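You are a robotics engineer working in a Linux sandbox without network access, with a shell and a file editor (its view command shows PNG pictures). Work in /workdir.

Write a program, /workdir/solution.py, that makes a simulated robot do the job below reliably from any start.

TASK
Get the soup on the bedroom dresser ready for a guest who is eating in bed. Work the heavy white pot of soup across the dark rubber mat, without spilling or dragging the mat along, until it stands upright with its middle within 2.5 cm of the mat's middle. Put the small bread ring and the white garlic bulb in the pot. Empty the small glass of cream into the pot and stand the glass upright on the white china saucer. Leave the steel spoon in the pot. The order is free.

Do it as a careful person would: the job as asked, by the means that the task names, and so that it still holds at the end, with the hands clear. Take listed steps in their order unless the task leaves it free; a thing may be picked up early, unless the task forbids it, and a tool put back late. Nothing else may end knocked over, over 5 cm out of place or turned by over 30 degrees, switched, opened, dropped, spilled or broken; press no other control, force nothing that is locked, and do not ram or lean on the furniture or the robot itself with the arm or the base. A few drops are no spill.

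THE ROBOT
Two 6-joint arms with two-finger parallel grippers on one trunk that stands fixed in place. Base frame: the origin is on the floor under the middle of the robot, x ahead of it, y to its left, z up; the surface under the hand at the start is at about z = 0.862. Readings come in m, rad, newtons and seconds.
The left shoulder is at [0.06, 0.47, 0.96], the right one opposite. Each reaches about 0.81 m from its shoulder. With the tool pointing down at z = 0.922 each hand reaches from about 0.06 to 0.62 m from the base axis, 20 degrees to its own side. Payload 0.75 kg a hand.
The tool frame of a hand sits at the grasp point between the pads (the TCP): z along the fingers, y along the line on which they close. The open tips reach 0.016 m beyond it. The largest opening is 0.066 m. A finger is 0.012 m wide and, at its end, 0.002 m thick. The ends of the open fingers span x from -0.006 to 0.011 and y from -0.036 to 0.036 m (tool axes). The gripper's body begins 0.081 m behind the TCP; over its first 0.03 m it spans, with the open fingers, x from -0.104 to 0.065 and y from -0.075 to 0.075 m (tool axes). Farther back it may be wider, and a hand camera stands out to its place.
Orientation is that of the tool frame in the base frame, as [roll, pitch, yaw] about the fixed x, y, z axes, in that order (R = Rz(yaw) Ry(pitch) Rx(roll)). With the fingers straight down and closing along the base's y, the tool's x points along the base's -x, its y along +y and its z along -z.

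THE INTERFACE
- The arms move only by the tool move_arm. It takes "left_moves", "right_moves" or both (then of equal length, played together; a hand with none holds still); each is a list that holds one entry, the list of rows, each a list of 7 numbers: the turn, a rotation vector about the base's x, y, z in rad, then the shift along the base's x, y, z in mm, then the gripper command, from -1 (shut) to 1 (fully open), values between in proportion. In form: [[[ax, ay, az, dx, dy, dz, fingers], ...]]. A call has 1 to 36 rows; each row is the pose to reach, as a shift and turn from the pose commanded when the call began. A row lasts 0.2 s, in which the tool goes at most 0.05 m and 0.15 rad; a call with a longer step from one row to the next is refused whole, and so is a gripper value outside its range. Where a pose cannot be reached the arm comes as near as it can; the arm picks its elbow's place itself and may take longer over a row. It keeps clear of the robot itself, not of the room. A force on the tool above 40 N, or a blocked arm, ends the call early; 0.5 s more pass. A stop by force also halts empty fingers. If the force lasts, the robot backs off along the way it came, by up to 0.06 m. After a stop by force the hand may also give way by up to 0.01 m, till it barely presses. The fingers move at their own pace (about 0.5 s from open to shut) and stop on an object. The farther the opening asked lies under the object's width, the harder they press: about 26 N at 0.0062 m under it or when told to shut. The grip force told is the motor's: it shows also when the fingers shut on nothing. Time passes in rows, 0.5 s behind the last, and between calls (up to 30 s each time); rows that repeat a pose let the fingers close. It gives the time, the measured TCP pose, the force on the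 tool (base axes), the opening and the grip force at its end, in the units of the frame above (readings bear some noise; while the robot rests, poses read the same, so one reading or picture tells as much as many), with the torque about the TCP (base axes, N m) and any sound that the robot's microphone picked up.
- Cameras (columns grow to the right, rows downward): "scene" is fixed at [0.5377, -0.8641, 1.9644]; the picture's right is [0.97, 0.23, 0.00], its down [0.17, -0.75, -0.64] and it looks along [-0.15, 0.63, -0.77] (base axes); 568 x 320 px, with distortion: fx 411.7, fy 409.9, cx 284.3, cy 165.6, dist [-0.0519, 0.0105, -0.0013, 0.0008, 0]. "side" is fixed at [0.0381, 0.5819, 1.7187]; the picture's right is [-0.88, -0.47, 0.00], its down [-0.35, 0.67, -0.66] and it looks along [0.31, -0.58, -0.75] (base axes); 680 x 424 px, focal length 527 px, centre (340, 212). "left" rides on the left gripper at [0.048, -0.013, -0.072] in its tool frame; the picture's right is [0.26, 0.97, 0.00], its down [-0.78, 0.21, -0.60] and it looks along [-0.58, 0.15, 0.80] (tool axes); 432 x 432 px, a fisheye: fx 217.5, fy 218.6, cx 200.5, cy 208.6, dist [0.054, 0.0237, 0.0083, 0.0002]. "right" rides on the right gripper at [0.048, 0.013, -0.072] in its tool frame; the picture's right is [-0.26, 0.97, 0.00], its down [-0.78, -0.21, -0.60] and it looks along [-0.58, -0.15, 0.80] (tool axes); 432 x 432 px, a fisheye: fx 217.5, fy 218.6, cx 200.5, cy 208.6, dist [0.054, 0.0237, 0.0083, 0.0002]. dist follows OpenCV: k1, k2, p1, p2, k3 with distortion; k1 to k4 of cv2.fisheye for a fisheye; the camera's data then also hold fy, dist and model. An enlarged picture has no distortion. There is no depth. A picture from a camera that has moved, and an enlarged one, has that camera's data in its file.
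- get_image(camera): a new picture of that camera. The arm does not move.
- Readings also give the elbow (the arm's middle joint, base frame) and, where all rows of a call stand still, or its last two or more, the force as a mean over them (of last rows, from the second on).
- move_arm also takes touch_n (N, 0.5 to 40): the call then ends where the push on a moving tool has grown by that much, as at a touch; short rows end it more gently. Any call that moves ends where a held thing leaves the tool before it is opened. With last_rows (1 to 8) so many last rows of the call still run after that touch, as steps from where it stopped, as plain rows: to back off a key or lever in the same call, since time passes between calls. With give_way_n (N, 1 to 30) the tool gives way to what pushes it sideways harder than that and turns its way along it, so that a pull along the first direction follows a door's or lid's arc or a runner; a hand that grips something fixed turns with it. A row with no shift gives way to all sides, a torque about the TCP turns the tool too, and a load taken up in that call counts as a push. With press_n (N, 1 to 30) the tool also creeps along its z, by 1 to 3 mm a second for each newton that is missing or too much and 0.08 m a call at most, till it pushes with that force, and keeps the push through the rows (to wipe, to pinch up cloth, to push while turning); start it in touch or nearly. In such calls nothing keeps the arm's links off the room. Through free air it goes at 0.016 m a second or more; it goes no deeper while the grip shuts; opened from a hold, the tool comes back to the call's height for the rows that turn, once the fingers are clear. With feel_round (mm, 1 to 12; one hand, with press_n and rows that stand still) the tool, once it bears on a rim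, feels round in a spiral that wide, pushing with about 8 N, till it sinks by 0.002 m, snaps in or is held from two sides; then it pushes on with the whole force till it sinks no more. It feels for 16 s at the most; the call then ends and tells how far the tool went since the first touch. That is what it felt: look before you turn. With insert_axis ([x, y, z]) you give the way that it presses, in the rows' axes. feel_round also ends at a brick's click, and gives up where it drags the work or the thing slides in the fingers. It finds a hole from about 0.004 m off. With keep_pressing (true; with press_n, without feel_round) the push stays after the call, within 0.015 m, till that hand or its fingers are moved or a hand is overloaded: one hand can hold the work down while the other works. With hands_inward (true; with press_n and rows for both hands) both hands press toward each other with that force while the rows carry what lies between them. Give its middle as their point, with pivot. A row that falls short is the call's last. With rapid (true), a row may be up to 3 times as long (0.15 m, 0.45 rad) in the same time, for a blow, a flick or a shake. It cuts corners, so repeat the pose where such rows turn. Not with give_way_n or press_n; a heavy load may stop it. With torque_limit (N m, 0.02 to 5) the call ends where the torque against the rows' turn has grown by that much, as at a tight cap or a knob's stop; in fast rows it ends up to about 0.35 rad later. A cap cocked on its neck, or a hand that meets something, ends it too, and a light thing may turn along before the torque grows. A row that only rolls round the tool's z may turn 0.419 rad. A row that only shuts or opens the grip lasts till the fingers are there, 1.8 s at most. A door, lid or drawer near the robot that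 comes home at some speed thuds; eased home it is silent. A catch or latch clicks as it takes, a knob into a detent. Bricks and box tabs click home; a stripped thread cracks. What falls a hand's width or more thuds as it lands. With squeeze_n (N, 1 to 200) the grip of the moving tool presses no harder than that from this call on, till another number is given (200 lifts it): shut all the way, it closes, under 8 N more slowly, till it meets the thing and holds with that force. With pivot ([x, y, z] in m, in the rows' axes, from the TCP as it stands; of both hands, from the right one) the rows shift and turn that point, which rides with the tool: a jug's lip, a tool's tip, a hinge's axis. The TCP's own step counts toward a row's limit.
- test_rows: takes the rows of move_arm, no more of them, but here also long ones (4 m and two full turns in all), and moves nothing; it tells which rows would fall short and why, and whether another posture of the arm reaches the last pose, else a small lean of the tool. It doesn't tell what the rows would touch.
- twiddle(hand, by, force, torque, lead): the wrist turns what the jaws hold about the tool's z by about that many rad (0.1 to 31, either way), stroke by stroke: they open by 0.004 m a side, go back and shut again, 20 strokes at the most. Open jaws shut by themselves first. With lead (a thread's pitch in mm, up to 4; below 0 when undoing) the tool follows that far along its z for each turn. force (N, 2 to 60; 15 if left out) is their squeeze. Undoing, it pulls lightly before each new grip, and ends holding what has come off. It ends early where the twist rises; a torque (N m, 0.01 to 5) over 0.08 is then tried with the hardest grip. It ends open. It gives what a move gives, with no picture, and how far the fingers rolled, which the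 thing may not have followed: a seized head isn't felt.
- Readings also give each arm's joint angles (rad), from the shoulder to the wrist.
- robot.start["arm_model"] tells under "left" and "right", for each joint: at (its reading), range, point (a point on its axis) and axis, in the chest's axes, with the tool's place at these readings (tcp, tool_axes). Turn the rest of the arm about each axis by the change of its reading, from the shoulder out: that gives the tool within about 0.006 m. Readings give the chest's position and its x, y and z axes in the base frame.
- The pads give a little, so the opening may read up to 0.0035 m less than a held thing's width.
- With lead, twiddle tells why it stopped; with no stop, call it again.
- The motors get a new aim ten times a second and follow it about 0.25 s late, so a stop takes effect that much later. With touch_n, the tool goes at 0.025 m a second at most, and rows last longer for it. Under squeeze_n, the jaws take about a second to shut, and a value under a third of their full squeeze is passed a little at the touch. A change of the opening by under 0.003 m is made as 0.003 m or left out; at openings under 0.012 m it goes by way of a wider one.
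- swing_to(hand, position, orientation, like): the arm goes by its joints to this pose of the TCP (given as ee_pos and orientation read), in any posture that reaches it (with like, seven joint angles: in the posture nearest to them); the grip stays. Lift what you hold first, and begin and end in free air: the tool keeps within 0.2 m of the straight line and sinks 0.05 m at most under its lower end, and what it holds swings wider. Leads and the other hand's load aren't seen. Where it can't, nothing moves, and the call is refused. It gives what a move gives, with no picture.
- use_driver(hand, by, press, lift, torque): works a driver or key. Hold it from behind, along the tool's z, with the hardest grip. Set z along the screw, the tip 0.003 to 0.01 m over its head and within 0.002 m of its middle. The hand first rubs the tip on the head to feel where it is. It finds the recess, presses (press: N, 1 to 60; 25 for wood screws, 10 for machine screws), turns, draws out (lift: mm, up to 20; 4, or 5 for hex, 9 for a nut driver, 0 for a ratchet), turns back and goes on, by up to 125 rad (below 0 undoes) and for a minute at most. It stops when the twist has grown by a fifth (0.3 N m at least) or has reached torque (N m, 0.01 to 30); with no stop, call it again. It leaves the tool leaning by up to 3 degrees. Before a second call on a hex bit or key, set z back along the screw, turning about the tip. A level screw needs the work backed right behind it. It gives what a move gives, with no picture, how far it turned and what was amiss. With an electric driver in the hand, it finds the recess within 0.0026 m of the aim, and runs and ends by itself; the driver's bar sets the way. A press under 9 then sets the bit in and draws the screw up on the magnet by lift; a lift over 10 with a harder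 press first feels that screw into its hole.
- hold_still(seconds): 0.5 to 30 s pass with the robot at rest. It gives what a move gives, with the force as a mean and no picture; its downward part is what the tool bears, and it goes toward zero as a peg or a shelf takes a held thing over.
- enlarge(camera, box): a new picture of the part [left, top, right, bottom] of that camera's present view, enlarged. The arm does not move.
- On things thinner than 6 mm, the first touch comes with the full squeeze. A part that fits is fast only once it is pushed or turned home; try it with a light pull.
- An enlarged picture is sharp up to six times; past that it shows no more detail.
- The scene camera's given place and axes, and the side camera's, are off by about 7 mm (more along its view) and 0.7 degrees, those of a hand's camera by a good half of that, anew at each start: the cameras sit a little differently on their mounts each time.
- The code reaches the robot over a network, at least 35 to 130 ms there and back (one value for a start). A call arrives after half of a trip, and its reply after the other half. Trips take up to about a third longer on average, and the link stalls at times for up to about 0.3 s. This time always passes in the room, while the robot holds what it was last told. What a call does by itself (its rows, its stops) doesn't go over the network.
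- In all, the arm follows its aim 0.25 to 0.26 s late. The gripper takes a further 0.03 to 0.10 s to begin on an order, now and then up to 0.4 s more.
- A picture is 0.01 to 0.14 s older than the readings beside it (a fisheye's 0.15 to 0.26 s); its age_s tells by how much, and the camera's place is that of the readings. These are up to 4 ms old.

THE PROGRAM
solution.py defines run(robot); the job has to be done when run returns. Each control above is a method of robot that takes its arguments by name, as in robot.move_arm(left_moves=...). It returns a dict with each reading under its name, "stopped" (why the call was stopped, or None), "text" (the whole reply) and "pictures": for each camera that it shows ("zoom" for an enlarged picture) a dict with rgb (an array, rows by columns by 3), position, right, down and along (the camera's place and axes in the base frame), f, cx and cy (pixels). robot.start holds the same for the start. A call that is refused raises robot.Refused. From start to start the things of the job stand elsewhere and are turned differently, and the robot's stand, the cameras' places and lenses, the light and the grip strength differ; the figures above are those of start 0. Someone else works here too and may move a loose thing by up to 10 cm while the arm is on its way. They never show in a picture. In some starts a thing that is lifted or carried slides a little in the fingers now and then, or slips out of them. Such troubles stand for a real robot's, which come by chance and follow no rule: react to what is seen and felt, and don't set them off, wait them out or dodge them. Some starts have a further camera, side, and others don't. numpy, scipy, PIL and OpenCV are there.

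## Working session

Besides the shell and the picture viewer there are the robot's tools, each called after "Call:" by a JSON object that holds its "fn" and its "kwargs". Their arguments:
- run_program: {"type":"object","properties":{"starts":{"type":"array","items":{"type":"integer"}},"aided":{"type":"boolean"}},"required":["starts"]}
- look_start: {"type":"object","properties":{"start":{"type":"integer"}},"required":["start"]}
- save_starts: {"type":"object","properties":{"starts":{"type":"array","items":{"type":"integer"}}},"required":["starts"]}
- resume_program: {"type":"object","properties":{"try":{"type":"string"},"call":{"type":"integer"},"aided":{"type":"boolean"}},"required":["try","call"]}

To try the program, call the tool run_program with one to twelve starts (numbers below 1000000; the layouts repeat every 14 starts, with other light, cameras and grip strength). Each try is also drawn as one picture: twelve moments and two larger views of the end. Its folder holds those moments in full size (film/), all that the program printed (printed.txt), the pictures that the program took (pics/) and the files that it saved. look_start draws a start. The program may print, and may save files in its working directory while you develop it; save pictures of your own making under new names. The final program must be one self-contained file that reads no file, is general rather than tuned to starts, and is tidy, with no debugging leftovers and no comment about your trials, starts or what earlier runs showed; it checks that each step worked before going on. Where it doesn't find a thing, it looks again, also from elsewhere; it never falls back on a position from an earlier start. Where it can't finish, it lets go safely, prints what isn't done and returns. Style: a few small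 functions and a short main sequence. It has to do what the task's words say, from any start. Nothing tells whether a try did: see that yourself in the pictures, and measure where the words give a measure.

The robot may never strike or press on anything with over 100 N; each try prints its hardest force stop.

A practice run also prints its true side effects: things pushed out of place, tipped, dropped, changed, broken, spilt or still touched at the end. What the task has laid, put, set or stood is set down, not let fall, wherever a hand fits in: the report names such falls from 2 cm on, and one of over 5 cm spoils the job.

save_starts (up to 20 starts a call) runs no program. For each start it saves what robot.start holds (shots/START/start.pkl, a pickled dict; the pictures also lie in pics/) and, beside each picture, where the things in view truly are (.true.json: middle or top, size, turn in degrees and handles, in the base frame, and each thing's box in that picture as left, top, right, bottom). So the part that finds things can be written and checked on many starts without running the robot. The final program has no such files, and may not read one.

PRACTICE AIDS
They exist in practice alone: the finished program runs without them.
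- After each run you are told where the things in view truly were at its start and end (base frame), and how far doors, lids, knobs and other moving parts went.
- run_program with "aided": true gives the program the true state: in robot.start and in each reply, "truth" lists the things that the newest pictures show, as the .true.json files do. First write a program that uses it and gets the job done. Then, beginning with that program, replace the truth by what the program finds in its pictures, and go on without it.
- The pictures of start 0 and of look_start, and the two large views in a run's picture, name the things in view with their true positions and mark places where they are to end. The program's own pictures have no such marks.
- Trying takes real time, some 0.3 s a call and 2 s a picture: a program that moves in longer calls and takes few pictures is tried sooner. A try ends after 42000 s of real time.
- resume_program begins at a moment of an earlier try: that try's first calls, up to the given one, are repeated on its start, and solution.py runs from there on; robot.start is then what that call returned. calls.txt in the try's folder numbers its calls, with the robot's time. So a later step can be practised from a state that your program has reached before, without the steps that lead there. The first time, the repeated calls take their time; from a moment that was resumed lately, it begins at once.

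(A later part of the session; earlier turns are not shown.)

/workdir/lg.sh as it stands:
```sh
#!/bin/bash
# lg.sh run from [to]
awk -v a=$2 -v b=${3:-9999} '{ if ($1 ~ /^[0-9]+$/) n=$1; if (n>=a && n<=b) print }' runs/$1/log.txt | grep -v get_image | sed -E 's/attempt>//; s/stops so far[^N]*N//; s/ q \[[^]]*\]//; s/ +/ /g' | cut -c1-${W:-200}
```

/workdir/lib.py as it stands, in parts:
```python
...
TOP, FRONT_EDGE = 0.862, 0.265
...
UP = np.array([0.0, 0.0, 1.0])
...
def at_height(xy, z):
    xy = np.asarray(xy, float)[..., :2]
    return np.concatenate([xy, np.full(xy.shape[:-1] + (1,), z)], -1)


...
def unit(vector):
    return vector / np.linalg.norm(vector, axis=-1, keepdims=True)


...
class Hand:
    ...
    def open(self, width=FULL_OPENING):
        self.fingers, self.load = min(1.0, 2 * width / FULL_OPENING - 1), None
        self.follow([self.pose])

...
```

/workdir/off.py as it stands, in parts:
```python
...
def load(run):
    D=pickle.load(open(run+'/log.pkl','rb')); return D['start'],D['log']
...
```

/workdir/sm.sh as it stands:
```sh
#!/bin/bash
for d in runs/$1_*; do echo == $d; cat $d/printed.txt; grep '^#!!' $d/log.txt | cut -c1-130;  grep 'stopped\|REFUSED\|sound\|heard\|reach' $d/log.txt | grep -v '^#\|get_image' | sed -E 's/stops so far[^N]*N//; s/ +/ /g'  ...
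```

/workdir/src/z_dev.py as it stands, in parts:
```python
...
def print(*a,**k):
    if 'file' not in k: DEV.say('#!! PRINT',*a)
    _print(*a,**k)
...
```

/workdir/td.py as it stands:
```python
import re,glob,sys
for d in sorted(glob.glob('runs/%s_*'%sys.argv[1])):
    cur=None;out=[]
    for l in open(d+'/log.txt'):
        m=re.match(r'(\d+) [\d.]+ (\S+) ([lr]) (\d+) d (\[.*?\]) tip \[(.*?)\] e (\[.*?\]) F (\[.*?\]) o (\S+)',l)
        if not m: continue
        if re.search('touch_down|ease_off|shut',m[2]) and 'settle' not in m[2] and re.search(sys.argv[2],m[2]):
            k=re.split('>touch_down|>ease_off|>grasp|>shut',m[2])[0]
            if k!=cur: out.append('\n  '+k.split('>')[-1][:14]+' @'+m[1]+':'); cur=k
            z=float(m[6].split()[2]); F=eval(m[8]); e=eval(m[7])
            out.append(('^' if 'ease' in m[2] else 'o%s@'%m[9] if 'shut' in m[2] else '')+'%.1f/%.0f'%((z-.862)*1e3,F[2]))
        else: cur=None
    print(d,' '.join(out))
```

```bash
cd /workdir && cat src/b_find.py; ./sm.sh 011; ls runs | tail -20
```

```text
# ---------------------------------------------------------------- finding things

def ramp(values, low, high):
    return np.clip((values - low) / (high - low), 0, 1)


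def dark(view):
    return ramp(view.light, -0.4, -0.8)


def warm(view):
    return ramp(view.tint, -0.12, -0.4)


def blue(view):
    return ramp(view.tint, 0.27, 0.52)


def grey(view):
    return ramp(view.tint, 0.0, 0.15) * ramp(view.light, -0.85, -0.55)


def white(view):
    return ramp(view.tint + 0.3 * np.maximum(view.light, -0.1), 0.0, 0.15) * ramp(view.light, -0.7, -0.4)


def steely(view):
    return 3.5 * ramp(view.tint, -0.06, 0.14) * ramp(view.tint, 0.22, 0.17) * ramp(view.light, -0.85, -0.55)


def ivory(view):
    hue = ramp(view.tint, -0.12, 0.09) * ramp(view.tint - 0.2 * view.light, 0.22, 0.17)
    return 5 * hue * ramp(view.light, -0.25, 0.45)


def round_shape(*profile):
    """Outline of an upright round thing with these (height, radius) sections, as an eye sees it."""
    heights, radii = np.transpose(profile)
    rays = circle(1.0, 32)

    def outline(places, heading, eye, grow):
        scale = 1 / np.maximum(eye[2] - TOP - heights, 0.01)
        extent = ((at_height(places - eye, 0) @ rays.T)[..., None] + radii) * scale
        widest = extent.argmax(-1)
        return places[:, None] + (radii[widest] + grow)[..., None] * rays + heights[widest][..., None] * UP
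    return outline


def soup_shape(places, heading, eye, grow):
    """Outline of as much of the soup as shows over the pot's rim."""
    parts = []
    for z, other_z in ((SOUP_LEVEL, POT_RIM), (POT_RIM, SOUP_LEVEL)):
        points = at_height(places, z)[:, None] + circle(POT_RADIUS - 0.004 + grow, 32)
        crossing = eye + (points - eye) * (other_z - eye[2]) / (z - eye[2])
        shows = apart(crossing, places[:, None]) < POT_RADIUS - 0.004 + grow
        parts.append(np.where(shows[..., None], points, np.nan))
    return np.concatenate(parts, 1)


def mat_edge(heading, count=12):
    """Points along the mat's edges, from its middle, and the outward direction at each."""
    along = np.linspace(-0.93, 0.93, count)[:, None]
    normals = towards(np.arange(4) * 90.0)
    points = np.concatenate([(normal + along * np.cross(UP, normal)) * [*MAT_HALF, 0] for normal in normals])
    axes = turn("z", heading)
    return points @ axes.T + (MAT_TOP - TOP) * UP, np.repeat(normals, count, 0) @ axes.T


def mat_shape(places, heading, eye, grow):
    points, normals = mat_edge(heading)
    return places[:, None] + points + grow * normals


def spoon_shape(places, heading, eye, grow):
    """Outline of the spoon: its place is the bowl's middle, its heading from the handle to the bowl."""
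    bowl = circle(1.0, 14)[np.r_[0:6, 9:14]] * [0.030 + grow, 0.017 + grow, 0]
    handle = [[x, side * max(0.0, 0.0025 - 0.018 * x + grow), 0]
              for x in -np.geomspace(0.04, 0.155, 12) for side in (-1, 1)]
    points = np.vstack([bowl, handle, [[0.030 - SPOON_LENGTH - grow, 0, 0]]])
    return places[:, None] + points @ turn("z", heading).T + 0.005 * UP


class Kind:
    """How a thing looks: its colour, its outline, and how well these must fit to count as found."""

    def __init__(self, name, colour, shape, size, least, headings=(0.0,)):
        self.name, self.colour, self.shape = name, colour, shape
        self.size, self.least, self.headings = size, least, headings


MAT = Kind("mat", dark, mat_shape, 0.06, 0.45, np.arange(-90.0, 90.0, 6.0))
POT = Kind("pot", warm, soup_shape, 0.04, 0.38)
TANK = Kind("humidifier", blue, round_shape((0.10, TANK_RADIUS), (TANK_TOP - TOP, TANK_RADIUS)), 0.05, 0.3)
SAUCER = Kind("saucer", grey, round_shape((SAUCER_RIM - TOP, SAUCER_RADIUS + 0.001)), 0.04, 0.38)
GLASS = Kind("glass", white, round_shape((0.005, 0.016), (GLASS_HEIGHT - 0.001, 0.022)), 0.02, 0.52)
GARLIC = Kind("garlic", ivory, round_shape((0.003, 0.012), (0.009, 0.021), (0.017, 0.024), (0.026, 0.019),
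                                           (0.034, 0.009)), 0.02, 0.75)
RING = Kind("bread ring", warm, round_shape((0.002, 0.0195), (0.0055, 0.021), (0.009, 0.0195)), 0.016, 0.5)
SPOON = Kind("spoon", steely, spoon_shape, 0.02, 0.62, np.arange(-180.0, 180.0, 3.0))


def contrast(view, layer, inside, outside):
    """For each row of points: along what share of it a layer drops outwards; -1 if too little is in sight."""
    drops = np.clip(view.sample(layer, inside) - view.sample(layer, outside), -1, 1)
    seen, wanted = np.isfinite(drops).sum(-1), np.isfinite(inside + outside)[..., 0].sum(-1)
    return np.where(seen > 0.55 * wanted, np.nansum(drops, -1) / np.maximum(seen, 1), -1)


def best_fit(view, layer, kind, places, headings, margins):
    """The place and heading where the colour is most inside the outline and least outside it."""
    best = (-1.0, places[0], headings[0])
    for heading in headings:
        scores = np.mean([contrast(view, layer, kind.shape(places, heading, view.eye, -margin),
                                   kind.shape(places, heading, view.eye, margin)) for margin in margins], 0)
        if scores.max() > best[0]:
            best = (scores.max(), places[scores.argmax()], heading)
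    return best


def locate(view, kind, middle, half):
    """Score, place and heading of the best match on the dresser's top within `half` of `middle`."""
    layer, step = kind.colour(view), kind.size / 4
    places = grid(middle, half, step, TOP)
    if kind is SPOON:
        places = places[places[:, 0] > FRONT_EDGE + 0.04]
        bowl, around = (places[:, None] + circle(radius, 12) for radius in (0.009, 0.036))
        places = places[np.argsort(-contrast(view, layer, bowl, around))[:400]]
    margins = (kind.size / 6, kind.size / 2.5)
    _, place, heading = best_fit(view, layer, kind, places, kind.headings, margins)
    for fine in (step / 3, step / 9):
        turns = np.linspace(-3, 3, 7) * fine / step * 3 if len(kind.headings) > 1 else np.zeros(1)
        places = grid(place, 3 * fine, fine, TOP)
        _, place, heading = best_fit(view, layer, kind, places, heading + turns, (0.001, 0.002, margins[0]))
    return best_fit(view, layer, kind, place[None], [heading], margins)


def find(view, kind, middle, half):
    """The thing's pose on the dresser's top, or None if it is not seen there."""
    score, place, heading = locate(view, kind, middle, half)
    return frame(place, turn("z", heading)) if score >= kind.least else None


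def drum(place, radius, low, high):
    return np.vstack([at_height(place, z) + circle(radius) for z in (low, high)])


# ---------------------------------------------------------------- calibration

def wood_colour(view):
    """The commonest colour of the dresser's top."""
    colours = view.colours(grid([0.5, 0.0], [0.18, 0.45], 0.01, TOP))
    light = colours.mean(-1)
    return np.median(colours[light > np.nanpercentile(light, 75) - 0.4], 0)


def tip_corners(view):
    return apply(view.hand_pose, [[0.005, side * (view.opening / 2 + 0.0005), 0.0] for side in (-1, 1)])


def seen_tips(raws, wood):
    """Pixels of the two fingertips: the points of what stays dark in all pictures."""
    always_dark = np.max([raw.light for raw in raws], 0) < wood.mean() - 0.5
    parts, _ = ndimage.label(always_dark)
    rows, columns = np.nonzero(always_dark & (np.bincount(parts.ravel())[parts] > 3000))
    pixels, view, tips = np.c_[columns, rows], raws[0], []
    for side, expected in zip((-1, 1), view.project(tip_corners(view))):
        root = view.project(apply(view.hand_pose, finger_corners(side, view.opening)[4:8].mean(0)))
        near = pixels[np.linalg.norm(pixels - expected, axis=1) < 55]
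        if len(near) == 0:
            raise Trouble("a hand camera does not show the fingers")
        tips.append(near[np.argsort(near @ (expected - root))[-3:]].mean(0))
    return np.array(tips)


def seen_edges(view, mat, reach):
    """For each point on the mat's edge: the pixel where dark turns bright, and the direction across."""
    points, normals = mat_points(mat, view.eye)
    pixels = view.project(points)
    along = unit(view.project(points + 0.001 * np.cross(UP, normals)) - pixels)
    across = along[:, ::-1] * [-1, 1]
    across *= np.sign(np.sum((view.project(points + 0.001 * normals) - pixels) * across, 1))[:, None]
    steps = np.arange(-reach - 4, reach + 4.01, 0.2)
    line = pixels[:, None] + across[:, None] * steps[:, None]
    light = read_pixels(np.exp(view.light), line)
    slope = ndimage.gaussian_filter1d(light, 3, axis=1, order=1)[:, 20:-20]
    slope = np.nan_to_num(slope) * (light[:, :-40] < 0.55) * (light[:, 40:] > 0.65)
    sharpest = (slope * (1 - 0.5 * np.abs(steps[20:-20]) / reach)).argmax(1)
    return line[np.arange(len(line)), sharpest + 20], across * (slope.max(1) > 0.012)[:, None]


def mat_points(mat, eye):
    """The mat's outline for (x, y, heading): on the sides that face the eye it is the lower edge."""
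    points, normals = mat_edge(mat[2], 30)
    points = points + at_height(mat, TOP)
    points[np.sum((eye - points) * normals, 1) > 0, 2] = TOP
    return points, normals


def fit_errors(hand, raws, mat, pot):
    """Fit the joints' and the camera's errors to the mat's edges and the fingertips."""
    spread = np.r_[np.radians([0.4, 0.6, 0.7, 2, 2, 2, 0.4, 0.4, 0.4]), [0.004] * 3]
    tips = seen_tips(raws, hand.wood)

    def misfit(guess, edges):
        views = [hand.corrected(raw, guess[:12]) for raw in raws]
        tip_misfit = (views[0].project(tip_corners(views[0])) - tips).ravel()
        parts = [np.sum((view.project(mat_points(guess[12:], view.eye)[0]) - pixels) * across, 1)
                 for view, (pixels, across) in zip(views, edges)]
        return np.concatenate([np.zeros(0), *parts]), np.r_[3 * tip_misfit, 3 * guess[:12] / spread]

    def softened(guess, edges, scale):
        edge_misfit, rest = misfit(guess, edges)
        return np.r_[edge_misfit / np.sqrt(1 + (edge_misfit / scale) ** 2), rest]

    guess = least_squares(softened, np.r_[np.zeros(12), mat], args=([], 1.0)).x
    for reach in (24, 18, 12, 7, 4):
        hand.errors = guess[:12]
        pot_now = pot + at_height(guess[12:] - mat, 0)
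        pot_body = drum(pot_now, POT_RADIUS + 0.008, TOP, POT_RIM)
        edges = [seen_edges(hand.look(raw).without(pot_body, reach // 2), guess[12:], reach) for raw in raws]
        guess = least_squares(softened, guess, args=(edges, reach / 4), x_scale=np.r_[spread, 0.01, 0.01, 1],
                              max_nfev=15).x
    hand.errors = guess[:12]
    edge_misfit = np.abs(misfit(guess, edges)[0])
    return guess[12:], np.count_nonzero((edge_misfit > 0) & (edge_misfit < 1)) / len(edge_misfit)


== runs/011_start18
add_ring: the bread ring is not in the fingers
add_ring: the bread ring is not in the fingers
add_ring: the bread ring is not in the fingers
add_ring: the bread ring is not in the fingers
Not done: add ring
add_garlic: the garlic is not in the fingers
#!! PRINT add_ring: the bread ring is not in the fingers
#!! PRINT add_ring: the bread ring is not in the fingers
#!! PRINT add_ring: the bread ring is not in the fingers
#!! PRINT add_ring: the bread ring is not in the fingers
#!! PRINT Not done: add ring
#!! PRINT add_garlic: the garlic is not in the fingers
169 253.5 add_ring>take_food>grasp>shut r 3 d [0.0, 0.0, 0.0] tip [ 0.3655 -0.3176 0.8638] e [0, 0, 0] F [-0.2, 0.6, -1.0] o 0.0212 26.2 q [0.46, 0.08, 2.11, -0.01, 0.93, 0.02] heard: crash
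saucer 66 59 76; humidifier 52; pot 1.00 89 92 86 65 91 88 85 82 83 89 81 75; garlic 95 88 93 95; glass 91 81; spoon 94 82 85; bread 91 98 71 71 69; 
== runs/011_start24
lay_spoon_aside: the right hand was stopped in row 9 (right hand): the held thing left the tool; the commanded pose is now the measured one
lay_spoon_aside: the spoon is not in the fingers
add_ring: the bread ring is not in the fingers
add_ring: the right hand was stopped in row 6 (right hand): the held thing left the tool; the commanded pose is now the measured one
add_ring: the bread ring is not in the fingers
add_ring: the bread ring is not in the fingers
Not done: add ring
add_garlic: the garlic is not in the fingers
#!! PRINT lay_spoon_aside: the right hand was stopped in row 9 (right hand): the held thing left the tool; the commanded pose is n
#!! PRINT lay_spoon_aside: the spoon is not in the fingers
#!! PRINT add_ring: the bread ring is not in the fingers
#!! PRINT add_ring: the right hand was stopped in row 6 (right hand): the held thing left the tool; the commanded pose is now the 
#!! PRINT add_ring: the bread ring is not in the fingers
#!! PRINT add_ring: the bread ring is not in the fingers
#!! PRINT Not done: add ring
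#!! PRINT add_garlic: the garlic is not in the fingers
106 176.2 lay_spoon_aside r 10 d [-7.7, -112.3, -7.4] tip [ 0.5619 -0.1755 0.9091] e [-1, 4, 12] F [-0.7, -1.6, -1.4] o 0.0 25.8 q [0.57, 0.51, 1.38, -0.15, 0.82, 0.64] stopped in row 9 (right hand): the held thing left the tool; the commanded pose i
263 377.8 add_ring>lay_in_pot>look_at_pot>look_closely>travel r 13 d [38.0, 221.4, 19.9] tip [ 0.369 -0.1917 1.0335] e [-17, -124, -12] F [1.1, 1.1, 1.9] o 0.0 25.4 q [0.78, 0.01, 1.62, -0.1, 1.29, 0.16] stopped in row 6 (right hand): the held thing 
321 446.3 add_ring>take_food>grasp>shut r 3 d [0.0, 0.0, 0.0] tip [ 0.433 -0.1441 0.8697] e [-2, -2, 1] F [-7.2, -6.3, -0.2] o 0.0173 31.7 q [0.61, 0.5, 1.49, 0.3, 1.12, -1.35] heard: crash
saucer 76 68 89; humidifier 51; pot 91 1.00 93 74 68 87 95 84 89 80 89 80 72; garlic 91 93 98; glass 91 81; spoon 94 82 87 76 91 75 78; bread 89 97 88 99 54 72 76 81; 
== runs/011_start25
lay_spoon_aside: the spoon is not in the fingers
add_ring: the right hand was stopped in row 1 (right hand): the force on the tool passed its limit at 167 N (the readings are from after the stop); the commanded pose is now the measured one
#!! PRINT lay_spoon_aside: the spoon is not in the fingers
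#!! PRINT add_ring: the right hand was stopped in row 1 (right hand): the force on the tool passed its limit at 167 N (the reading
201 294.5 add_ring>take_food>grasp>shut r 3 d [0.0, 0.0, 0.0] tip [ 0.4214 -0.3202 0.8796] e [9, -3, 14] F [-6.2, -2.3, 0.2] o 0.0 24.2 q [0.39, 0.16, 1.95, 0.01, 0.97, -0.39] heard: crash stopped in row 1 (right hand): the force on the tool passed i
saucer 69 65 80; humidifier 53; pot 98 99 94 96 82 89 87 95 83 82 86 80 86 79 77; garlic 92 78; glass 84 81; spoon 85 73 63 94 93 84; bread 86 84 73; 
== runs/011_start3
add_ring: the bread ring is not in the fingers
add_ring: the bread ring is not in the fingers
add_ring: the bread ring is not in the fingers
add_ring: the bread ring is not in the fingers
Not done: add ring
#!! PRINT add_ring: the bread ring is not in the fingers
#!! PRINT add_ring: the bread ring is not in the fingers
#!! PRINT add_ring: the bread ring is not in the fingers
#!! PRINT add_ring: the bread ring is not in the fingers
#!! PRINT Not done: add ring
224 318.7 add_ring>take_food>grasp>shut r 3 d [0.0, 0.0, 0.0] tip [ 0.3406 -0.3099 0.8642] e [0, 0, 0] F [-4.6, -4.1, 0.5] o 0.0085 32.8 q [0.53, 0.02, 2.19, 0.02, 0.82, 0.0] heard: crash
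saucer 72 60 86; humidifier 56; pot 86 94 99 60 63 83 89 91 85 73 82 76 73; garlic 99 99; glass 87 92; spoon 96 84 88; bread 90 99 99 99 99 99 83; 
007_start0
008_start1
008_start4
008_start8
009_start12
009_start2
009_start3
009_start5
009_start6
009_start9
010_start16
010_start21
010_start24
010_start25
010_start26
010_start27
011_start18
011_start24
011_start25
011_start3
```

```bash
cd /workdir && W=210 ./lg.sh 011_start25 178 206
```

```text
178 274.6 add_ring>take_food>settle r 7 d [-3.9, -0.3, -19.8] tip [ 0.4183 -0.3123 0.912 ] e [-2, 0, -3] F [1.7, 1.4, 7.2] o 0.0656 0.1
179 275.9 add_ring>take_food>touch_down>settle r 4 d [-3.1, -1.9, -21.2] tip [ 0.4154 -0.3128 0.8904] e [-5, -1, -5] F [1.5, 2.1, 6.4] o 0.0656 0.1
180 277.1 add_ring>take_food>touch_down>settle r 3 d [5.0, 0.8, 6.5] tip [ 0.4157 -0.3138 0.8899] e [-4, -2, -5] F [-11.0, -3.9, -4.4] o 0.0656 0.0
181 278.3 add_ring>take_food>touch_down>settle r 3 d [4.7, 1.8, 8.0] tip [ 0.4216 -0.312 0.8961] e [2, 0, 1] F [-7.7, -4.3, -3.4] o 0.0656 0.1
182 279.9 add_ring>take_food>touch_down r 5 d [-5.5, -1.8, -29.2] tip [ 0.4204 -0.3135 0.8764] e [0, -1, 0] F [2.3, 1.6, 7.1] o 0.0656 0.0
183 280.6 add_ring>take_food>touch_down r 1 d [0.0, 0.0, -2.0] tip [ 0.4205 -0.3137 0.875 ] e [0, 0, 1] F [2.1, 2.0, 7.9] o 0.0656 0.0
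184 281.4 add_ring>take_food>touch_down r 1 d [0.0, 0.0, -2.0] tip [ 0.4208 -0.3134 0.8729] e [0, 0, 0] F [1.5, 0.7, 6.5] o 0.0656 0.0
185 282.1 add_ring>take_food>touch_down r 1 d [-0.1, -0.0, -2.5] tip [ 0.4208 -0.3135 0.8698] e [0, 0, -1] F [3.1, 2.2, 7.6] o 0.0656 0.1
186 282.9 add_ring>take_food>touch_down r 1 d [-0.8, -0.3, -3.2] tip [ 0.4195 -0.3142 0.8669] e [-1, -1, -1] F [3.3, 0.9, 6.3] o 0.0656 0.1
187 283.6 add_ring>take_food>touch_down r 1 d [-0.9, -0.4, -2.7] tip [ 0.4194 -0.3145 0.8655] e [0, 0, 1] F [5.3, 1.4, 12.4] o 0.0656 0.0
188 284.6 add_ring>take_food>touch_down r 1 d [-0.6, -0.2, -2.5] tip [ 0.4199 -0.3146 0.8654] e [0, 0, 2] F [4.9, 2.1, 19.7] o 0.0652 0.1
189 285.3 add_ring>take_food>ease_off r 1 d [0.0, 0.0, 1.5] tip [ 0.4199 -0.3146 0.8653] e [0, 0, -2] F [0.3, 0.9, 15.7] o 0.0652 0.0
190 286.1 add_ring>take_food>ease_off r 1 d [0.0, 0.0, 1.5] tip [ 0.4199 -0.3146 0.8653] e [0, 0, -2] F [2.0, 0.5, 13.5] o 0.0652 0.2
191 286.8 add_ring>take_food>ease_off r 1 d [0.0, 0.0, 1.5] tip [ 0.4197 -0.3145 0.8653] e [0, 0, -2] F [0.4, 0.3, 8.3] o 0.0654 0.0
192 287.6 add_ring>take_food>ease_off r 1 d [0.0, 0.0, 1.5] tip [ 0.4196 -0.3145 0.8654] e [0, 0, -1] F [0.5, 0.3, 7.0] o 0.0656 0.0
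193 288.3 add_ring>take_food>ease_off r 1 d [0.0, 0.0, 1.5] tip [ 0.4192 -0.3145 0.8654] e [0, 0, -1] F [0.4, 0.0, 2.5] o 0.0656 0.1
194 289.1 add_ring>take_food>ease_off r 1 d [0.0, 0.0, 1.5] tip [ 0.419 -0.3145 0.8654] e [0, 0, -1] F [1.3, -0.1, 0.9] o 0.0658 0.3
195 289.8 add_ring>take_food>ease_off r 1 d [0.0, 0.0, 1.5] tip [ 0.4174 -0.315 0.8655] e [-2, -1, -1] F [-3.0, -1.2, -1.3] o 0.0658 0.0
196 290.6 add_ring>take_food>ease_off r 1 d [0.0, 0.0, 1.5] tip [ 0.4169 -0.3151 0.8655] e [0, 0, -2] F [0.5, 0.5, -2.2] o 0.0658 0.2
197 291.3 add_ring>take_food>ease_off r 1 d [0.0, 0.0, 1.5] tip [ 0.4161 -0.3155 0.8652] e [-1, 0, -2] F [2.2, 1.4, -3.5] o 0.0658 0.2
198 292.1 add_ring>take_food>ease_off r 1 d [0.0, 0.0, 1.5] tip [ 0.4153 -0.3158 0.8656] e [-1, 0, -1] F [0.6, -0.3, -5.0] o 0.0658 0.5
199 292.8 add_ring>take_food>ease_off r 1 d [0.0, 0.0, 1.5] tip [ 0.4134 -0.3164 0.8655] e [-2, -1, -2] F [-0.6, -0.3, -5.9] o 0.0656 0.2
200 293.6 add_ring>take_food>ease_off r 1 d [0.0, 0.0, 1.5] tip [ 0.4126 -0.3168 0.8655] e [-1, 0, -2] F [-3.8, -1.8, -7.6] o 0.0656 0.1
201 294.5 add_ring>take_food>grasp>shut r 3 d [0.0, 0.0, 0.0] tip [ 0.4214 -0.3202 0.8796] e [9, -3, 14] F [-6.2, -2.3, 0.2] o 0.0 24.2 heard: crash stopped in row 1 (right hand): the force on the tool passed i
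#!! PRINT add_ring: the right hand was stopped in row 1 (right hand): the force on the tool passed its limit at 167 N (the readings are from after the stop); the commanded pose is now the measured one
202 295.5 let_go>open r 1 d [0.0, 0.0, 0.0] tip [ 0.4211 -0.3216 0.8795] e [0, -1, 0] F [-5.8, -3.1, -1.1] o 0.036 0.1 
203 298.6 let_go>lift r 13 d [0.5, 0.2, 150.8] tip [ 0.4225 -0.3199 1.0171] e [1, 2, -5] F [0.8, 1.1, -9.5] o 0.036 0.1 
204 300.4 add_ring>take_food>open r 1 d [0.0, 0.0, 0.0] tip [ 0.4231 -0.3206 1.0173] e [1, -1, 0] F [-1.8, -2.6, -2.6] o 0.066 0.1 
205 302.4 add_ring>take_food>look_closely>travel>settle r 7 d [-4.3, 5.6, -76.1] tip [ 0.4202 -0.3153 0.9603] e [-1, -1, 5] F [1.7, -0.1, 6.9] o 0.066 0.0 
206 303.7 add_ring>take_food>look_closely>travel>settle r 4 d [-1.3, 2.7, -26.4] tip [ 0.4191 -0.3133 0.9343] e [-1, -1, -1] F [2.5, -0.1, 6.8] o 0.066 0.0 
```

```bash
cd /workdir && grep -n 'grasp>shut' runs/011_*/log.txt | sed -E 's/ q \[.*//; s/d \[0.0, 0.0, 0.0\]//' | cut -c6-200; python3 td.py 011 'garlic|spoon' | cut -c1-260
```

```text
011_start18/log.txt:56:47 83.0 pour_cream>take_glass>grasp_glass>grasp>shut l 3  tip [0.3902 0.2047 0.886 ] e [0, 0, 1] F [5.8, -5.3, -1.0] o 0.0393 27.1
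011_start18/log.txt:120:103 170.1 lay_spoon_aside>take_spoon>grasp>shut r 3  tip [ 0.5663 -0.0668  0.869 ] e [-1, 0, -1] F [11.1, 9.4, 5.4] o 0.0085 26.8
011_start18/log.txt:192:169 253.5 add_ring>take_food>grasp>shut r 3  tip [ 0.3655 -0.3176  0.8638] e [0, 0, 0] F [-0.2, 0.6, -1.0] o 0.0212 26.2
011_start18/log.txt:221:196 282.4 add_ring>take_food>grasp>shut r 3  tip [ 0.3639 -0.3174  0.8637] e [0, 0, 0] F [-2.7, -2.3, -4.1] o 0.0212 27.2
011_start18/log.txt:250:223 311.9 add_ring>take_food>grasp>shut r 3  tip [ 0.3671 -0.3175  0.8638] e [0, -1, 1] F [1.5, 2.4, -0.1] o 0.0213 27.2
011_start18/log.txt:276:247 338.1 add_ring>take_food>grasp>shut r 3  tip [ 0.3692 -0.3155  0.8657] e [1, 1, 2] F [-3.5, -3.1, 0.6] o 0.0213 26.9
011_start18/log.txt:309:277 372.4 add_garlic>take_food>grasp>shut r 3  tip [ 0.4343 -0.279   0.864 ] e [-1, -1, 0] F [-4.1, -2.8, -0.4] o 0.0064 26.7
011_start18/log.txt:346:311 412.6 add_garlic>take_food>grasp>shut r 3  tip [ 0.455  -0.2882  0.8643] e [0, 0, 0] F [0.7, -0.3, -0.6] o 0.0436 26.9
011_start18/log.txt:381:343 459.7 add_spoon>take_spoon>grasp>shut r 3  tip [ 0.5523 -0.1773  0.8662] e [-1, 3, 0] F [4.8, 5.2, 10.0] o 0.0085 28.0
011_start24/log.txt:54:45 82.3 pour_cream>take_glass>grasp_glass>grasp>shut l 3  tip [0.3703 0.2131 0.8803] e [0, 0, -1] F [-2.2, 3.7, 3.1] o 0.0391 33.2
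011_start24/log.txt:119:102 169.8 lay_spoon_aside>take_spoon>grasp>shut r 3  tip [ 0.5668 -0.0699  0.8671] e [0, -1, -1] F [2.1, 2.4, 5.8] o 0.0083 32.6
011_start24/log.txt:147:127 206.4 lay_spoon_aside>take_spoon>grasp>shut r 3  tip [ 0.5503 -0.1527  0.8657] e [0, -2, 0] F [0.9, -0.5, 12.8] o 0.0 25.5
011_start24/log.txt:180:157 244.7 lay_spoon_aside>take_spoon>grasp>shut r 3  tip [ 0.5995 -0.1977  0.866 ] e [1, -4, 0] F [11.1, 7.8, 13.3] o 0.008 33.4
011_start24/log.txt:255:226 333.1 add_ring>take_food>grasp>shut r 3  tip [ 0.3114 -0.2801  0.8657] e [0, 1, 1] F [0.0, 1.1, -7.4] o 0.0 25.3
011_start24/log.txt:291:259 371.2 add_ring>take_food>grasp>shut r 3  tip [ 0.3463 -0.2898  0.8639] e [0, 0, 1] F [-2.9, -1.6, -3.3] o 0.037 33.3
011_start24/log.txt:328:293 412.5 add_ring>take_food>grasp>shut r 3  tip [ 0.4148 -0.1762  0.8684] e [0, 0, 1] F [-7.5, -5.9, -4.9] o 0.0 24.8
011_start24/log.txt:359:321 446.3 add_ring>take_food>grasp>shut r 3  tip [ 0.433  -0.1441  0.8697] e [-2, -2, 1] F [-7.2, -6.3, -0.2] o 0.0173 31.7
011_start24/log.txt:390:349 480.4 add_garlic>take_food>grasp>shut r 3  tip [ 0.3635 -0.4062  0.8664] e [1, 0, 2] F [-2.4, -1.4, -8.3] o 0.0 22.8
011_start24/log.txt:419:376 509.0 add_garlic>take_food>grasp>shut r 3  tip [ 0.3845 -0.4005  0.8644] e [0, 0, 0] F [3.7, 0.8, -0.2] o 0.0407 33.7
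011_start24/log.txt:454:408 555.8 add_spoon>take_spoon>grasp>shut r 3  tip [ 0.557  -0.1916  0.8659] e [1, -1, 0] F [3.8, 3.7, 11.0] o 0.008 33.1
011_start25/log.txt:55:46 80.7 pour_cream>take_glass>grasp_glass>grasp>shut l 3  tip [0.3739 0.2569 0.8815] e [0, -1, 1] F [-3.7, 3.4, -0.1] o 0.0388 33.0
011_start25/log.txt:119:102 164.8 lay_spoon_aside>take_spoon>grasp>shut r 3  tip [ 0.5774 -0.0697  0.8716] e [0, -1, -1] F [2.6, 3.3, 3.3] o 0.0 25.8
011_start25/log.txt:152:131 205.7 lay_spoon_aside>take_spoon>grasp>shut r 3  tip [ 0.6039 -0.0155  0.8714] e [1, -3, -2] F [12.4, 11.5, 8.4] o 0.0076 32.6
011_start25/log.txt:228:201 294.5 add_ring>take_food>grasp>shut r 3  tip [ 0.4214 -0.3202  0.8796] e [9, -3, 14] F [-6.2, -2.3, 0.2] o 0.0 24.2
011_start25/log.txt:255:226 321.5 add_ring>take_food>grasp>shut r 3  tip [ 0.4173 -0.3122  0.8682] e [0, 1, 2] F [1.1, 1.1, -0.1] o 0.0276 32.4
011_start25/log.txt:299:267 372.4 add_garlic>take_food>grasp>shut r 3  tip [ 0.4049 -0.4123  0.8666] e [0, 0, 0] F [2.4, -0.3, -1.8] o 0.045 33.2
011_start25/log.txt:331:296 415.9 add_spoon>take_spoon>grasp>shut r 3  tip [ 0.5598 -0.181   0.8682] e [0, 3, 0] F [6.6, 7.3, 10.9] o 0.008 33.0
011_start3/log.txt:56:47 84.4 pour_cream>take_glass>grasp_glass>grasp>shut l 3  tip [0.3265 0.1374 0.8855] e [1, 0, 0] F [-1.8, 2.8, 0.5] o 0.0374 32.9
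011_start3/log.txt:119:102 166.8 lay_spoon_aside>take_spoon>grasp>shut r 3  tip [ 0.5697 -0.0812  0.8668] e [0, -1, -2] F [7.1, 6.3, 8.5] o 0.0078 33.4
011_start3/log.txt:187:164 250.0 add_ring>take_food>grasp>shut r 3  tip [ 0.3027 -0.3436  0.8644] e [0, 0, 0] F [-2.2, -2.9, -6.3] o 0.0 26.0
011_start3/log.txt:222:196 286.4 add_ring>take_food>grasp>shut r 3  tip [ 0.3239 -0.334   0.8653] e [1, 0, 0] F [-1.9, -1.2, -7.9] o 0.0 24.6
011_start3/log.txt:253:224 318.7 add_ring>take_food>grasp>shut r 3  tip [ 0.3406 -0.3099  0.8642] e [0, 0, 0] F [-4.6, -4.1, 0.5] o 0.0085 32.8
011_start3/log.txt:280:249 345.7 add_ring>take_food>grasp>shut r 3  tip [ 0.3433 -0.3057  0.8647] e [0, 0, 1] F [0.7, 1.4, -0.3] o 0.0085 32.5
011_start3/log.txt:311:277 375.9 add_garlic>take_food>grasp>shut r 3  tip [ 0.4052 -0.3026  0.8638] e [0, 0, 1] F [-3.9, -0.6, -0.2] o 0.0384 33.1
011_start3/log.txt:349:312 425.3 add_spoon>take_spoon>grasp>shut r 3  tip [ 0.5485 -0.193   0.8656] e [0, 3, 0] F [4.6, 5.5, 11.3] o 0.0082 32.8
runs/011_start18 
  take_spoon @95: 19.4/4 16.2/0 15.7/3 14.9/3 7.9/3 7.5/0 7.5/9 7.7/6 o0.0085@7.0/5 
  lay_spoon_asid @109: 28.2/1 26.8/6 24.4/6 22.2/7 17.8/3 15.1/6 9.7/4 6.5/7 6.2/12 6.2/13 6.1/14 
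  take_food @258: 13.0/7 12.5/12 7.7/6 4.0/7 2.1/12 1.9/12 1.9/14 ^1.9/14 ^1.8/11 ^1.8/10 ^1.8/7 ^1.8/5 ^1.8/2 ^1.6/-2 ^1.7/0 ^1.9/-1 ^1.5/-2 ^2.0/-4 ^2.1/-4 o0.0064@2.0/-0 
  take_food @294: 11.7/7 8.2/8 5.7/6 2.2/5 1.9/16 ^1.9/13 ^1.9/8 ^1.9/6 ^1.9/5 ^2.0/1 ^2.3/0 ^2.3/1 ^2.3/-2 ^2.5/-1 ^2.4/-3 ^2.5/-4 ^2.3/-5 o0.0436@2.3/-1 
  take_spoon @338: 13.8/6 10.7/7 7.4/7 4.5/6 4.4/13 o0.0085@4.2/10
runs/011_start24 
  take_spoon @92: 20.5/2 15.9/3 10.0/-1 10.0/2 8.5/-0 7.7/4 6.2/6 6.3/10 6.4/7 6.4/12 o0.0083@5.1/6 
  take_spoon @119: 12.1/6 9.3/6 6.5/5 5.9/5 5.3/7 3.8/9 3.7/10 3.7/14 o0.0@3.7/13 
  take_spoon @145: 23.6/3 20.7/4 18.5/4 15.4/3 13.6/4 12.8/0 11.9/5 9.4/6 6.9/6 4.5/4 4.5/7 4.4/13 o0.008@4.0/13 
  lay_spoon_asid @163: 25.9/6 22.8/6 19.1/4 16.4/5 13.0/5 8.8/3 5.4/6 4.2/8 4.2/7 4.0/13 
  take_food @333: 10.2/7 5.5/7 2.3/9 2.2/20 ^2.2/13 ^2.2/12 ^2.1/6 ^2.1/3 ^2.2/-0 ^2.3/-1 ^2.0/-2 ^2.2/-6 ^2.0/-8 ^1.9/-9 ^1.8/-10 ^2.6/-10 o0.0@4.4/-8 
  take_food @358: 14.2/7 11.3/6 7.4/3 4.6/8 2.4/12 2.4/17 ^2.4/14 ^2.3/10 ^2.3/8 ^2.3/2 ^2.3/-0 ^2.3/-2 ^2.3/-2 ^2.1/-3 ^2.1/-4 ^2.2/-7 ^2.1/-8 ^2.0/-10 o0.0407@2.4/-0 
  take_spoon @402: 13.9/6 11.7/7 8.9/6 5.1/6 3.9/12 4.0/14 o0.008@3.9/11
runs/011_start25 
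  take_spoon @93: 21.6/2 18.1/2 15.2/1 13.7/-2 13.2/2 10.7/4 10.7/8 10.8/8 10.8/7 o0.0@9.6/3 
  take_spoon @126: 15.4/4 11.1/9 11.3/9 11.4/10 11.5/11 o0.0076@9.4/8 
  lay_spoon_asid @139: 19.0/5 15.3/6 12.4/6 9.6/6 9.1/8 9.0/10 8.8/11 
  take_food @252: 8.7/6 3.9/8 3.1/19 ^3.1/16 ^3.1/12 ^3.1/7 ^3.1/2 ^3.1/-1 ^3.2/-3 ^2.8/-3 ^2.8/-5 ^2.8/-6 ^2.8/-8 ^3.4/-9 ^4.6/-9 o0.045@4.6/-2 
  take_spoon @293: 10.7/6 6.4/5 6.2/14 o0.008@6.2/11
runs/011_start3 
  take_spoon @96: 15.0/4 11.4/5 6.6/-2 6.8/5 6.4/8 6.4/10 o0.0078@4.8/8 
  lay_spoon_asid @110: 11.0/4 7.0/6 4.7/7 4.6/6 4.6/12 4.4/16 
  take_food @260: 10.6/6 7.8/6 3.5/6 0.9/9 0.8/15 ^0.8/12 ^0.8/9 ^0.9/5 ^0.9/3 ^1.0/1 ^1.1/0 ^1.0/-1 ^0.8/-2 ^0.9/-3 ^0.9/-4 ^0.9/-6 ^1.1/-7 o0.0384@1.8/-0 
  take_spoon @305: 13.5/6 10.3/6 8.0/6 5.0/5 3.9/3 3.9/9 3.7/15 o0.0082@3.6/11
```

```bash
cd /workdir && cat > gr.py <<'E'
import sys,glob,pickle,numpy as np,re
from lib import *
np.set_printoptions(precision=1,suppress=True,linewidth=200)
N={'add_ring':'hard bread ring','add_garlic':'garlic'}
for d in sorted(sum([glob.glob(f'runs/{r}*') for r in sys.argv[1].split(',')],[])):
    L=pickle.load(open(d+'/log.pkl','rb')); txt={int(l.split()[0]):l for l in open(d+'/log.txt') if l[0].isdigit()}
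    for m in L['moves']:
        if m['who'].endswith('shut') and m['who'].split('>')[0] in N:
            nm=N[m['who'].split('>')[0]]; l=txt[m['n']]
            tip=np.array([float(x) for x in re.search(r'tip \[([^\]]*)\]',l).group(1).split()])
            before=[e for e in L['log'] if e['n']<m['n']][-1]; after=[e for e in L['log'] if e['n']>m['n']][0]
            R=Rotation.from_euler('xyz',m['read']['right_orientation']).as_matrix(); y=unit(at_height(R[:,1],0)); x=np.cross(y,UP)
            def p(e): t=e['truth'].get(nm); return np.array(t.get('centre',t.get('top'))) if t else np.zeros(3)
            k=before['known'].get('bread ring' if 'ring' in nm else 'garlic')
            f=lambda v:np.array([v@x,v@y])*1e3
            print(d[5:],m['n'],nm[-6:],'truth-tip',f(p(before)-tip),'known-tip',f(k[:3,3]-tip) if k is not None else '', 'z %.1f'%((tip[2]-TOP)*1e3),'lean %.0f'%np.degrees(np.arccos(-R[2,2])),'o',m['read']['right_opening'],m['read']['right_finger_force'],'moved',f(p(after)-p(before)),'dz %.0f'%((p(after)-p(before))[2]*1e3))
E
python3 gr.py 008,009,010,011
```

```text
009_start12 159 d ring truth-tip [0.8 2.1] known-tip [ 6.4 17.5] z 0.9 lean 8 o 0.0602 8.1 moved [0. 0.] dz 0
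009_start12 193 d ring truth-tip [6.  1.1] known-tip [ 8.3 -2.7] z 0.9 lean 8 o 0.0648 9.3 moved [0. 0.] dz 0
009_start12 226 d ring truth-tip [6.4 4.9] known-tip [8.1 0.9] z 0.9 lean 7 o 0.0613 8.5 moved [0. 0.] dz 0
009_start12 251 garlic truth-tip [0.7 3.3] known-tip [ 4.4 -1.2] z 9.5 lean 8 o 0.0464 8.8 moved [-0.3  1.4] dz 22
009_start2 194 garlic truth-tip [2.6 4.3] known-tip [3.  1.2] z 8.8 lean 7 o 0.0461 9.1 moved [ 0.9 -0.4] dz 23
009_start3 150 d ring truth-tip [9.  3.8] known-tip [8.5 0.3] z 1.1 lean 8 o 0.0456 8.3 moved [ 6.3 -0.9] dz 0
009_start3 171 d ring truth-tip [10.  6.] known-tip [9.8 1.6] z 1.3 lean 9 o 0.0371 6.0 moved [13. -1.] dz 0
009_start3 195 d ring truth-tip [7.5 1.7] known-tip [ 6.6 -2. ] z 1.4 lean 9 o 0.049 7.7 moved [-3.6 -0.4] dz 22
009_start3 221 garlic truth-tip [8.7 7.4] known-tip [4.1 2.8] z 7.6 lean 9 o 0.0445 7.5 moved [-0.9 -1.8] dz 26
009_start5 152 d ring truth-tip [-0.2  7.7] known-tip [ 4.4 -0.3] z 3.6 lean 7 o 0.0445 6.0 moved [-1.   0.2] dz 31
009_start5 182 garlic truth-tip [-0.8  6.6] known-tip [1.6 1.5] z 8.1 lean 7 o 0.0463 8.4 moved [-0.2 -2. ] dz 27
009_start6 150 d ring truth-tip [4.2 6.4] known-tip [8.1 4.6] z 1.6 lean 7 o 0.0566 8.0 moved [0. 0.] dz 0
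009_start6 183 d ring truth-tip [2.5 2.8] known-tip [6.1 0.2] z 1.5 lean 7 o 0.0657 8.3 moved [0. 0.] dz 0
009_start6 217 d ring truth-tip [2.8 5.8] known-tip [6.2 2.8] z 1.4 lean 7 o 0.0585 7.5 moved [0. 0.] dz 0
009_start6 240 garlic truth-tip [0.8 2.4] known-tip [1.5 2.8] z 7.3 lean 7 o 0.0471 7.0 moved [-1.   0.2] dz 26
009_start9 154 d ring truth-tip [13.5  3.9] known-tip [13.8  2. ] z 0.2 lean 8 o 0.0644 8.7 moved [ 57.  -33.2] dz 0
009_start9 188 d ring truth-tip [13.   5.7] known-tip [13.   3.5] z -0.2 lean 9 o 0.0652 8.9 moved [0. 0.] dz 0
009_start9 220 d ring truth-tip [11.8  5.7] known-tip [11.9  4.3] z -0.3 lean 8 o 0.0612 9.2 moved [0. 0.] dz 0
009_start9 245 garlic truth-tip [3.9 4.3] known-tip [2.2 2.8] z 10.4 lean 9 o 0.0472 8.6 moved [0.8 1.8] dz 24
010_start16 172 d ring truth-tip [11.   4.4] known-tip [11.7  0.4] z 3.6 lean 5 o 0.0386 8.1 moved [ 2.9 -1.2] dz 31
010_start16 200 garlic truth-tip [2.5 3.9] known-tip [0.8 1.6] z 6.9 lean 8 o 0.0472 8.1 moved [-0.1  2.2] dz 25
010_start21 165 d ring truth-tip [14.8 10.7] known-tip [12.4  7.7] z 2.3 lean 4 o 0.0386 8.9 moved [ 4.8 -6.1] dz 29
010_start21 193 garlic truth-tip [6.5 2.1] known-tip [1.3 0.8] z 8.1 lean 9 o 0.0471 10.3 moved [-0.2 -1. ] dz 26
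010_start24 172 d ring truth-tip [-2.9  4.5] known-tip [10.   7.6] z 3.7 lean 9 o 0.0007 0.0 moved [18.9 -7.4] dz 0
010_start24 200 d ring truth-tip [2.3 4.8] known-tip [-1.6 17.3] z 3.0 lean 6 o 0.0354 8.4 moved [ 2.8 -4.1] dz 30
010_start24 229 garlic truth-tip [-8.7  2.6] known-tip [3.  1.9] z 10.2 lean 6 o 0.0462 8.8 moved [0. 0.] dz 28
010_start25 190 garlic truth-tip [ 14.2 209.1] known-tip [  1.1 221.8] z 139.6 lean 32 o 0.0 0.1 moved [0. 0.] dz 0
010_start25 285 garlic truth-tip [164.5 236. ] known-tip [160.8 253.9] z 146.0 lean 37 o 0.0 0.1 moved [0. 0.] dz 0
010_start26 163 d ring truth-tip [10.4  5.4] known-tip [12.6  2.7] z 1.7 lean 6 o 0.0389 8.3 moved [ 0.8 -3.5] dz 27
010_start26 195 garlic truth-tip [-0.7  0.7] known-tip [ 1.  -0.7] z 13.9 lean 9 o 0.0462 8.3 moved [4.7 1.8] dz 28
010_start27 175 d ring truth-tip [-1.2  4.5] known-tip [11.1 -2.3] z 2.6 lean 1 o 0.039 8.3 moved [ 0.3 -1.4] dz 25
010_start27 202 garlic truth-tip [-9.9  2.9] known-tip [3.7 0.3] z 8.3 lean 4 o 0.0492 10.3 moved [-2.2 -0.4] dz 22
011_start18 169 d ring truth-tip [2.9 2.6] known-tip [15.9  1.1] z 1.8 lean 1 o 0.0212 26.2 moved [ -65419.9 -164404.3] dz -60862
011_start18 196 d ring truth-tip [ -65740.5 -164273. ] known-tip [16.1  0.5] z 1.7 lean 1 o 0.0212 27.2 moved [0. 0.] dz 0
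011_start18 223 d ring truth-tip [ -64567.7 -164737.2] known-tip [13.8  1.5] z 1.8 lean 2 o 0.0213 27.2 moved [0. 0.] dz 0
011_start18 247 d ring truth-tip [ -65397.4 -164411.5] known-tip [11.5  1.1] z 3.7 lean 2 o 0.0213 26.9 moved [0. 0.] dz 0
011_start18 277 garlic truth-tip [2.8 0.7] known-tip [11.8  5. ] z 2.0 lean 4 o 0.0064 26.7 moved [ 19.8 -12.1] dz 3
011_start18 311 garlic truth-tip [2.8 1. ] known-tip [10.1  6.9] z 2.3 lean 6 o 0.0436 26.9 moved [-0.6 -8.5] dz 21
011_start24 226 d ring truth-tip [-1.3  5.1] known-tip [11.2  7.5] z 3.7 lean 9 o 0.0 25.3 moved [ 35.8 -10.6] dz 0
011_start24 259 d ring truth-tip [2.6 4. ] known-tip [11.8  0.7] z 1.9 lean 4 o 0.037 33.3 moved [1.2 1.6] dz 30
011_start24 293 d ring truth-tip [6.5 0.8] known-tip [ 22.5 -16.6] z 6.4 lean 2 o 0.0 24.8 moved [32.6  1.9] dz 0
011_start24 321 d ring truth-tip [4.7 1.8] known-tip [ 2.7 -7.3] z 7.7 lean 16 o 0.0173 31.7 moved [-173740.7   34390.2] dz -60866
011_start24 349 garlic truth-tip [5.2 1.8] known-tip [17.4  0.8] z 4.4 lean 3 o 0.0 22.8 moved [20.3 -1.8] dz 0
011_start24 376 garlic truth-tip [3.8 0.5] known-tip [-6.9  0.2] z 2.4 lean 4 o 0.0407 33.7 moved [1.5 1.6] dz 29
011_start25 201 d ring truth-tip [-5.3 16.6] known-tip [8.4 4.5] z 17.6 lean 3 o 0.0 24.2 moved [-114814.9 -134632.3] dz -60862
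011_start25 226 d ring truth-tip [ -60312.  -166344.3] known-tip [ 2.5 -1.1] z 6.2 lean 2 o 0.0276 32.4 moved [0. 0.] dz 0
011_start25 267 garlic truth-tip [-2.1  4.7] known-tip [14.1  2.7] z 4.6 lean 2 o 0.045 33.2 moved [ 1.8 -1.3] dz 29
011_start3 164 d ring truth-tip [14.7  9.7] known-tip [14.8  5.2] z 2.4 lean 6 o 0.0 26.0 moved [23.3  8. ] dz 0
011_start3 196 d ring truth-tip [18.5  5.2] known-tip [15.5  0.3] z 3.3 lean 6 o 0.0 24.6 moved [23.8 15.9] dz 0
011_start3 224 d ring truth-tip [16.8  6.4] known-tip [13.1  1.4] z 2.2 lean 7 o 0.0085 32.8 moved [ -77051.5 -159305.8] dz -60862
011_start3 249 d ring truth-tip [ -77080.6 -159281.6] known-tip [ 8.8 -1.3] z 2.7 lean 7 o 0.0085 32.5 moved [0. 0.] dz 0
011_start3 277 garlic truth-tip [18.8  4.8] known-tip [15.1 -0.2] z 1.8 lean 6 o 0.0384 33.1 moved [2.2 2.3] dz 25
```

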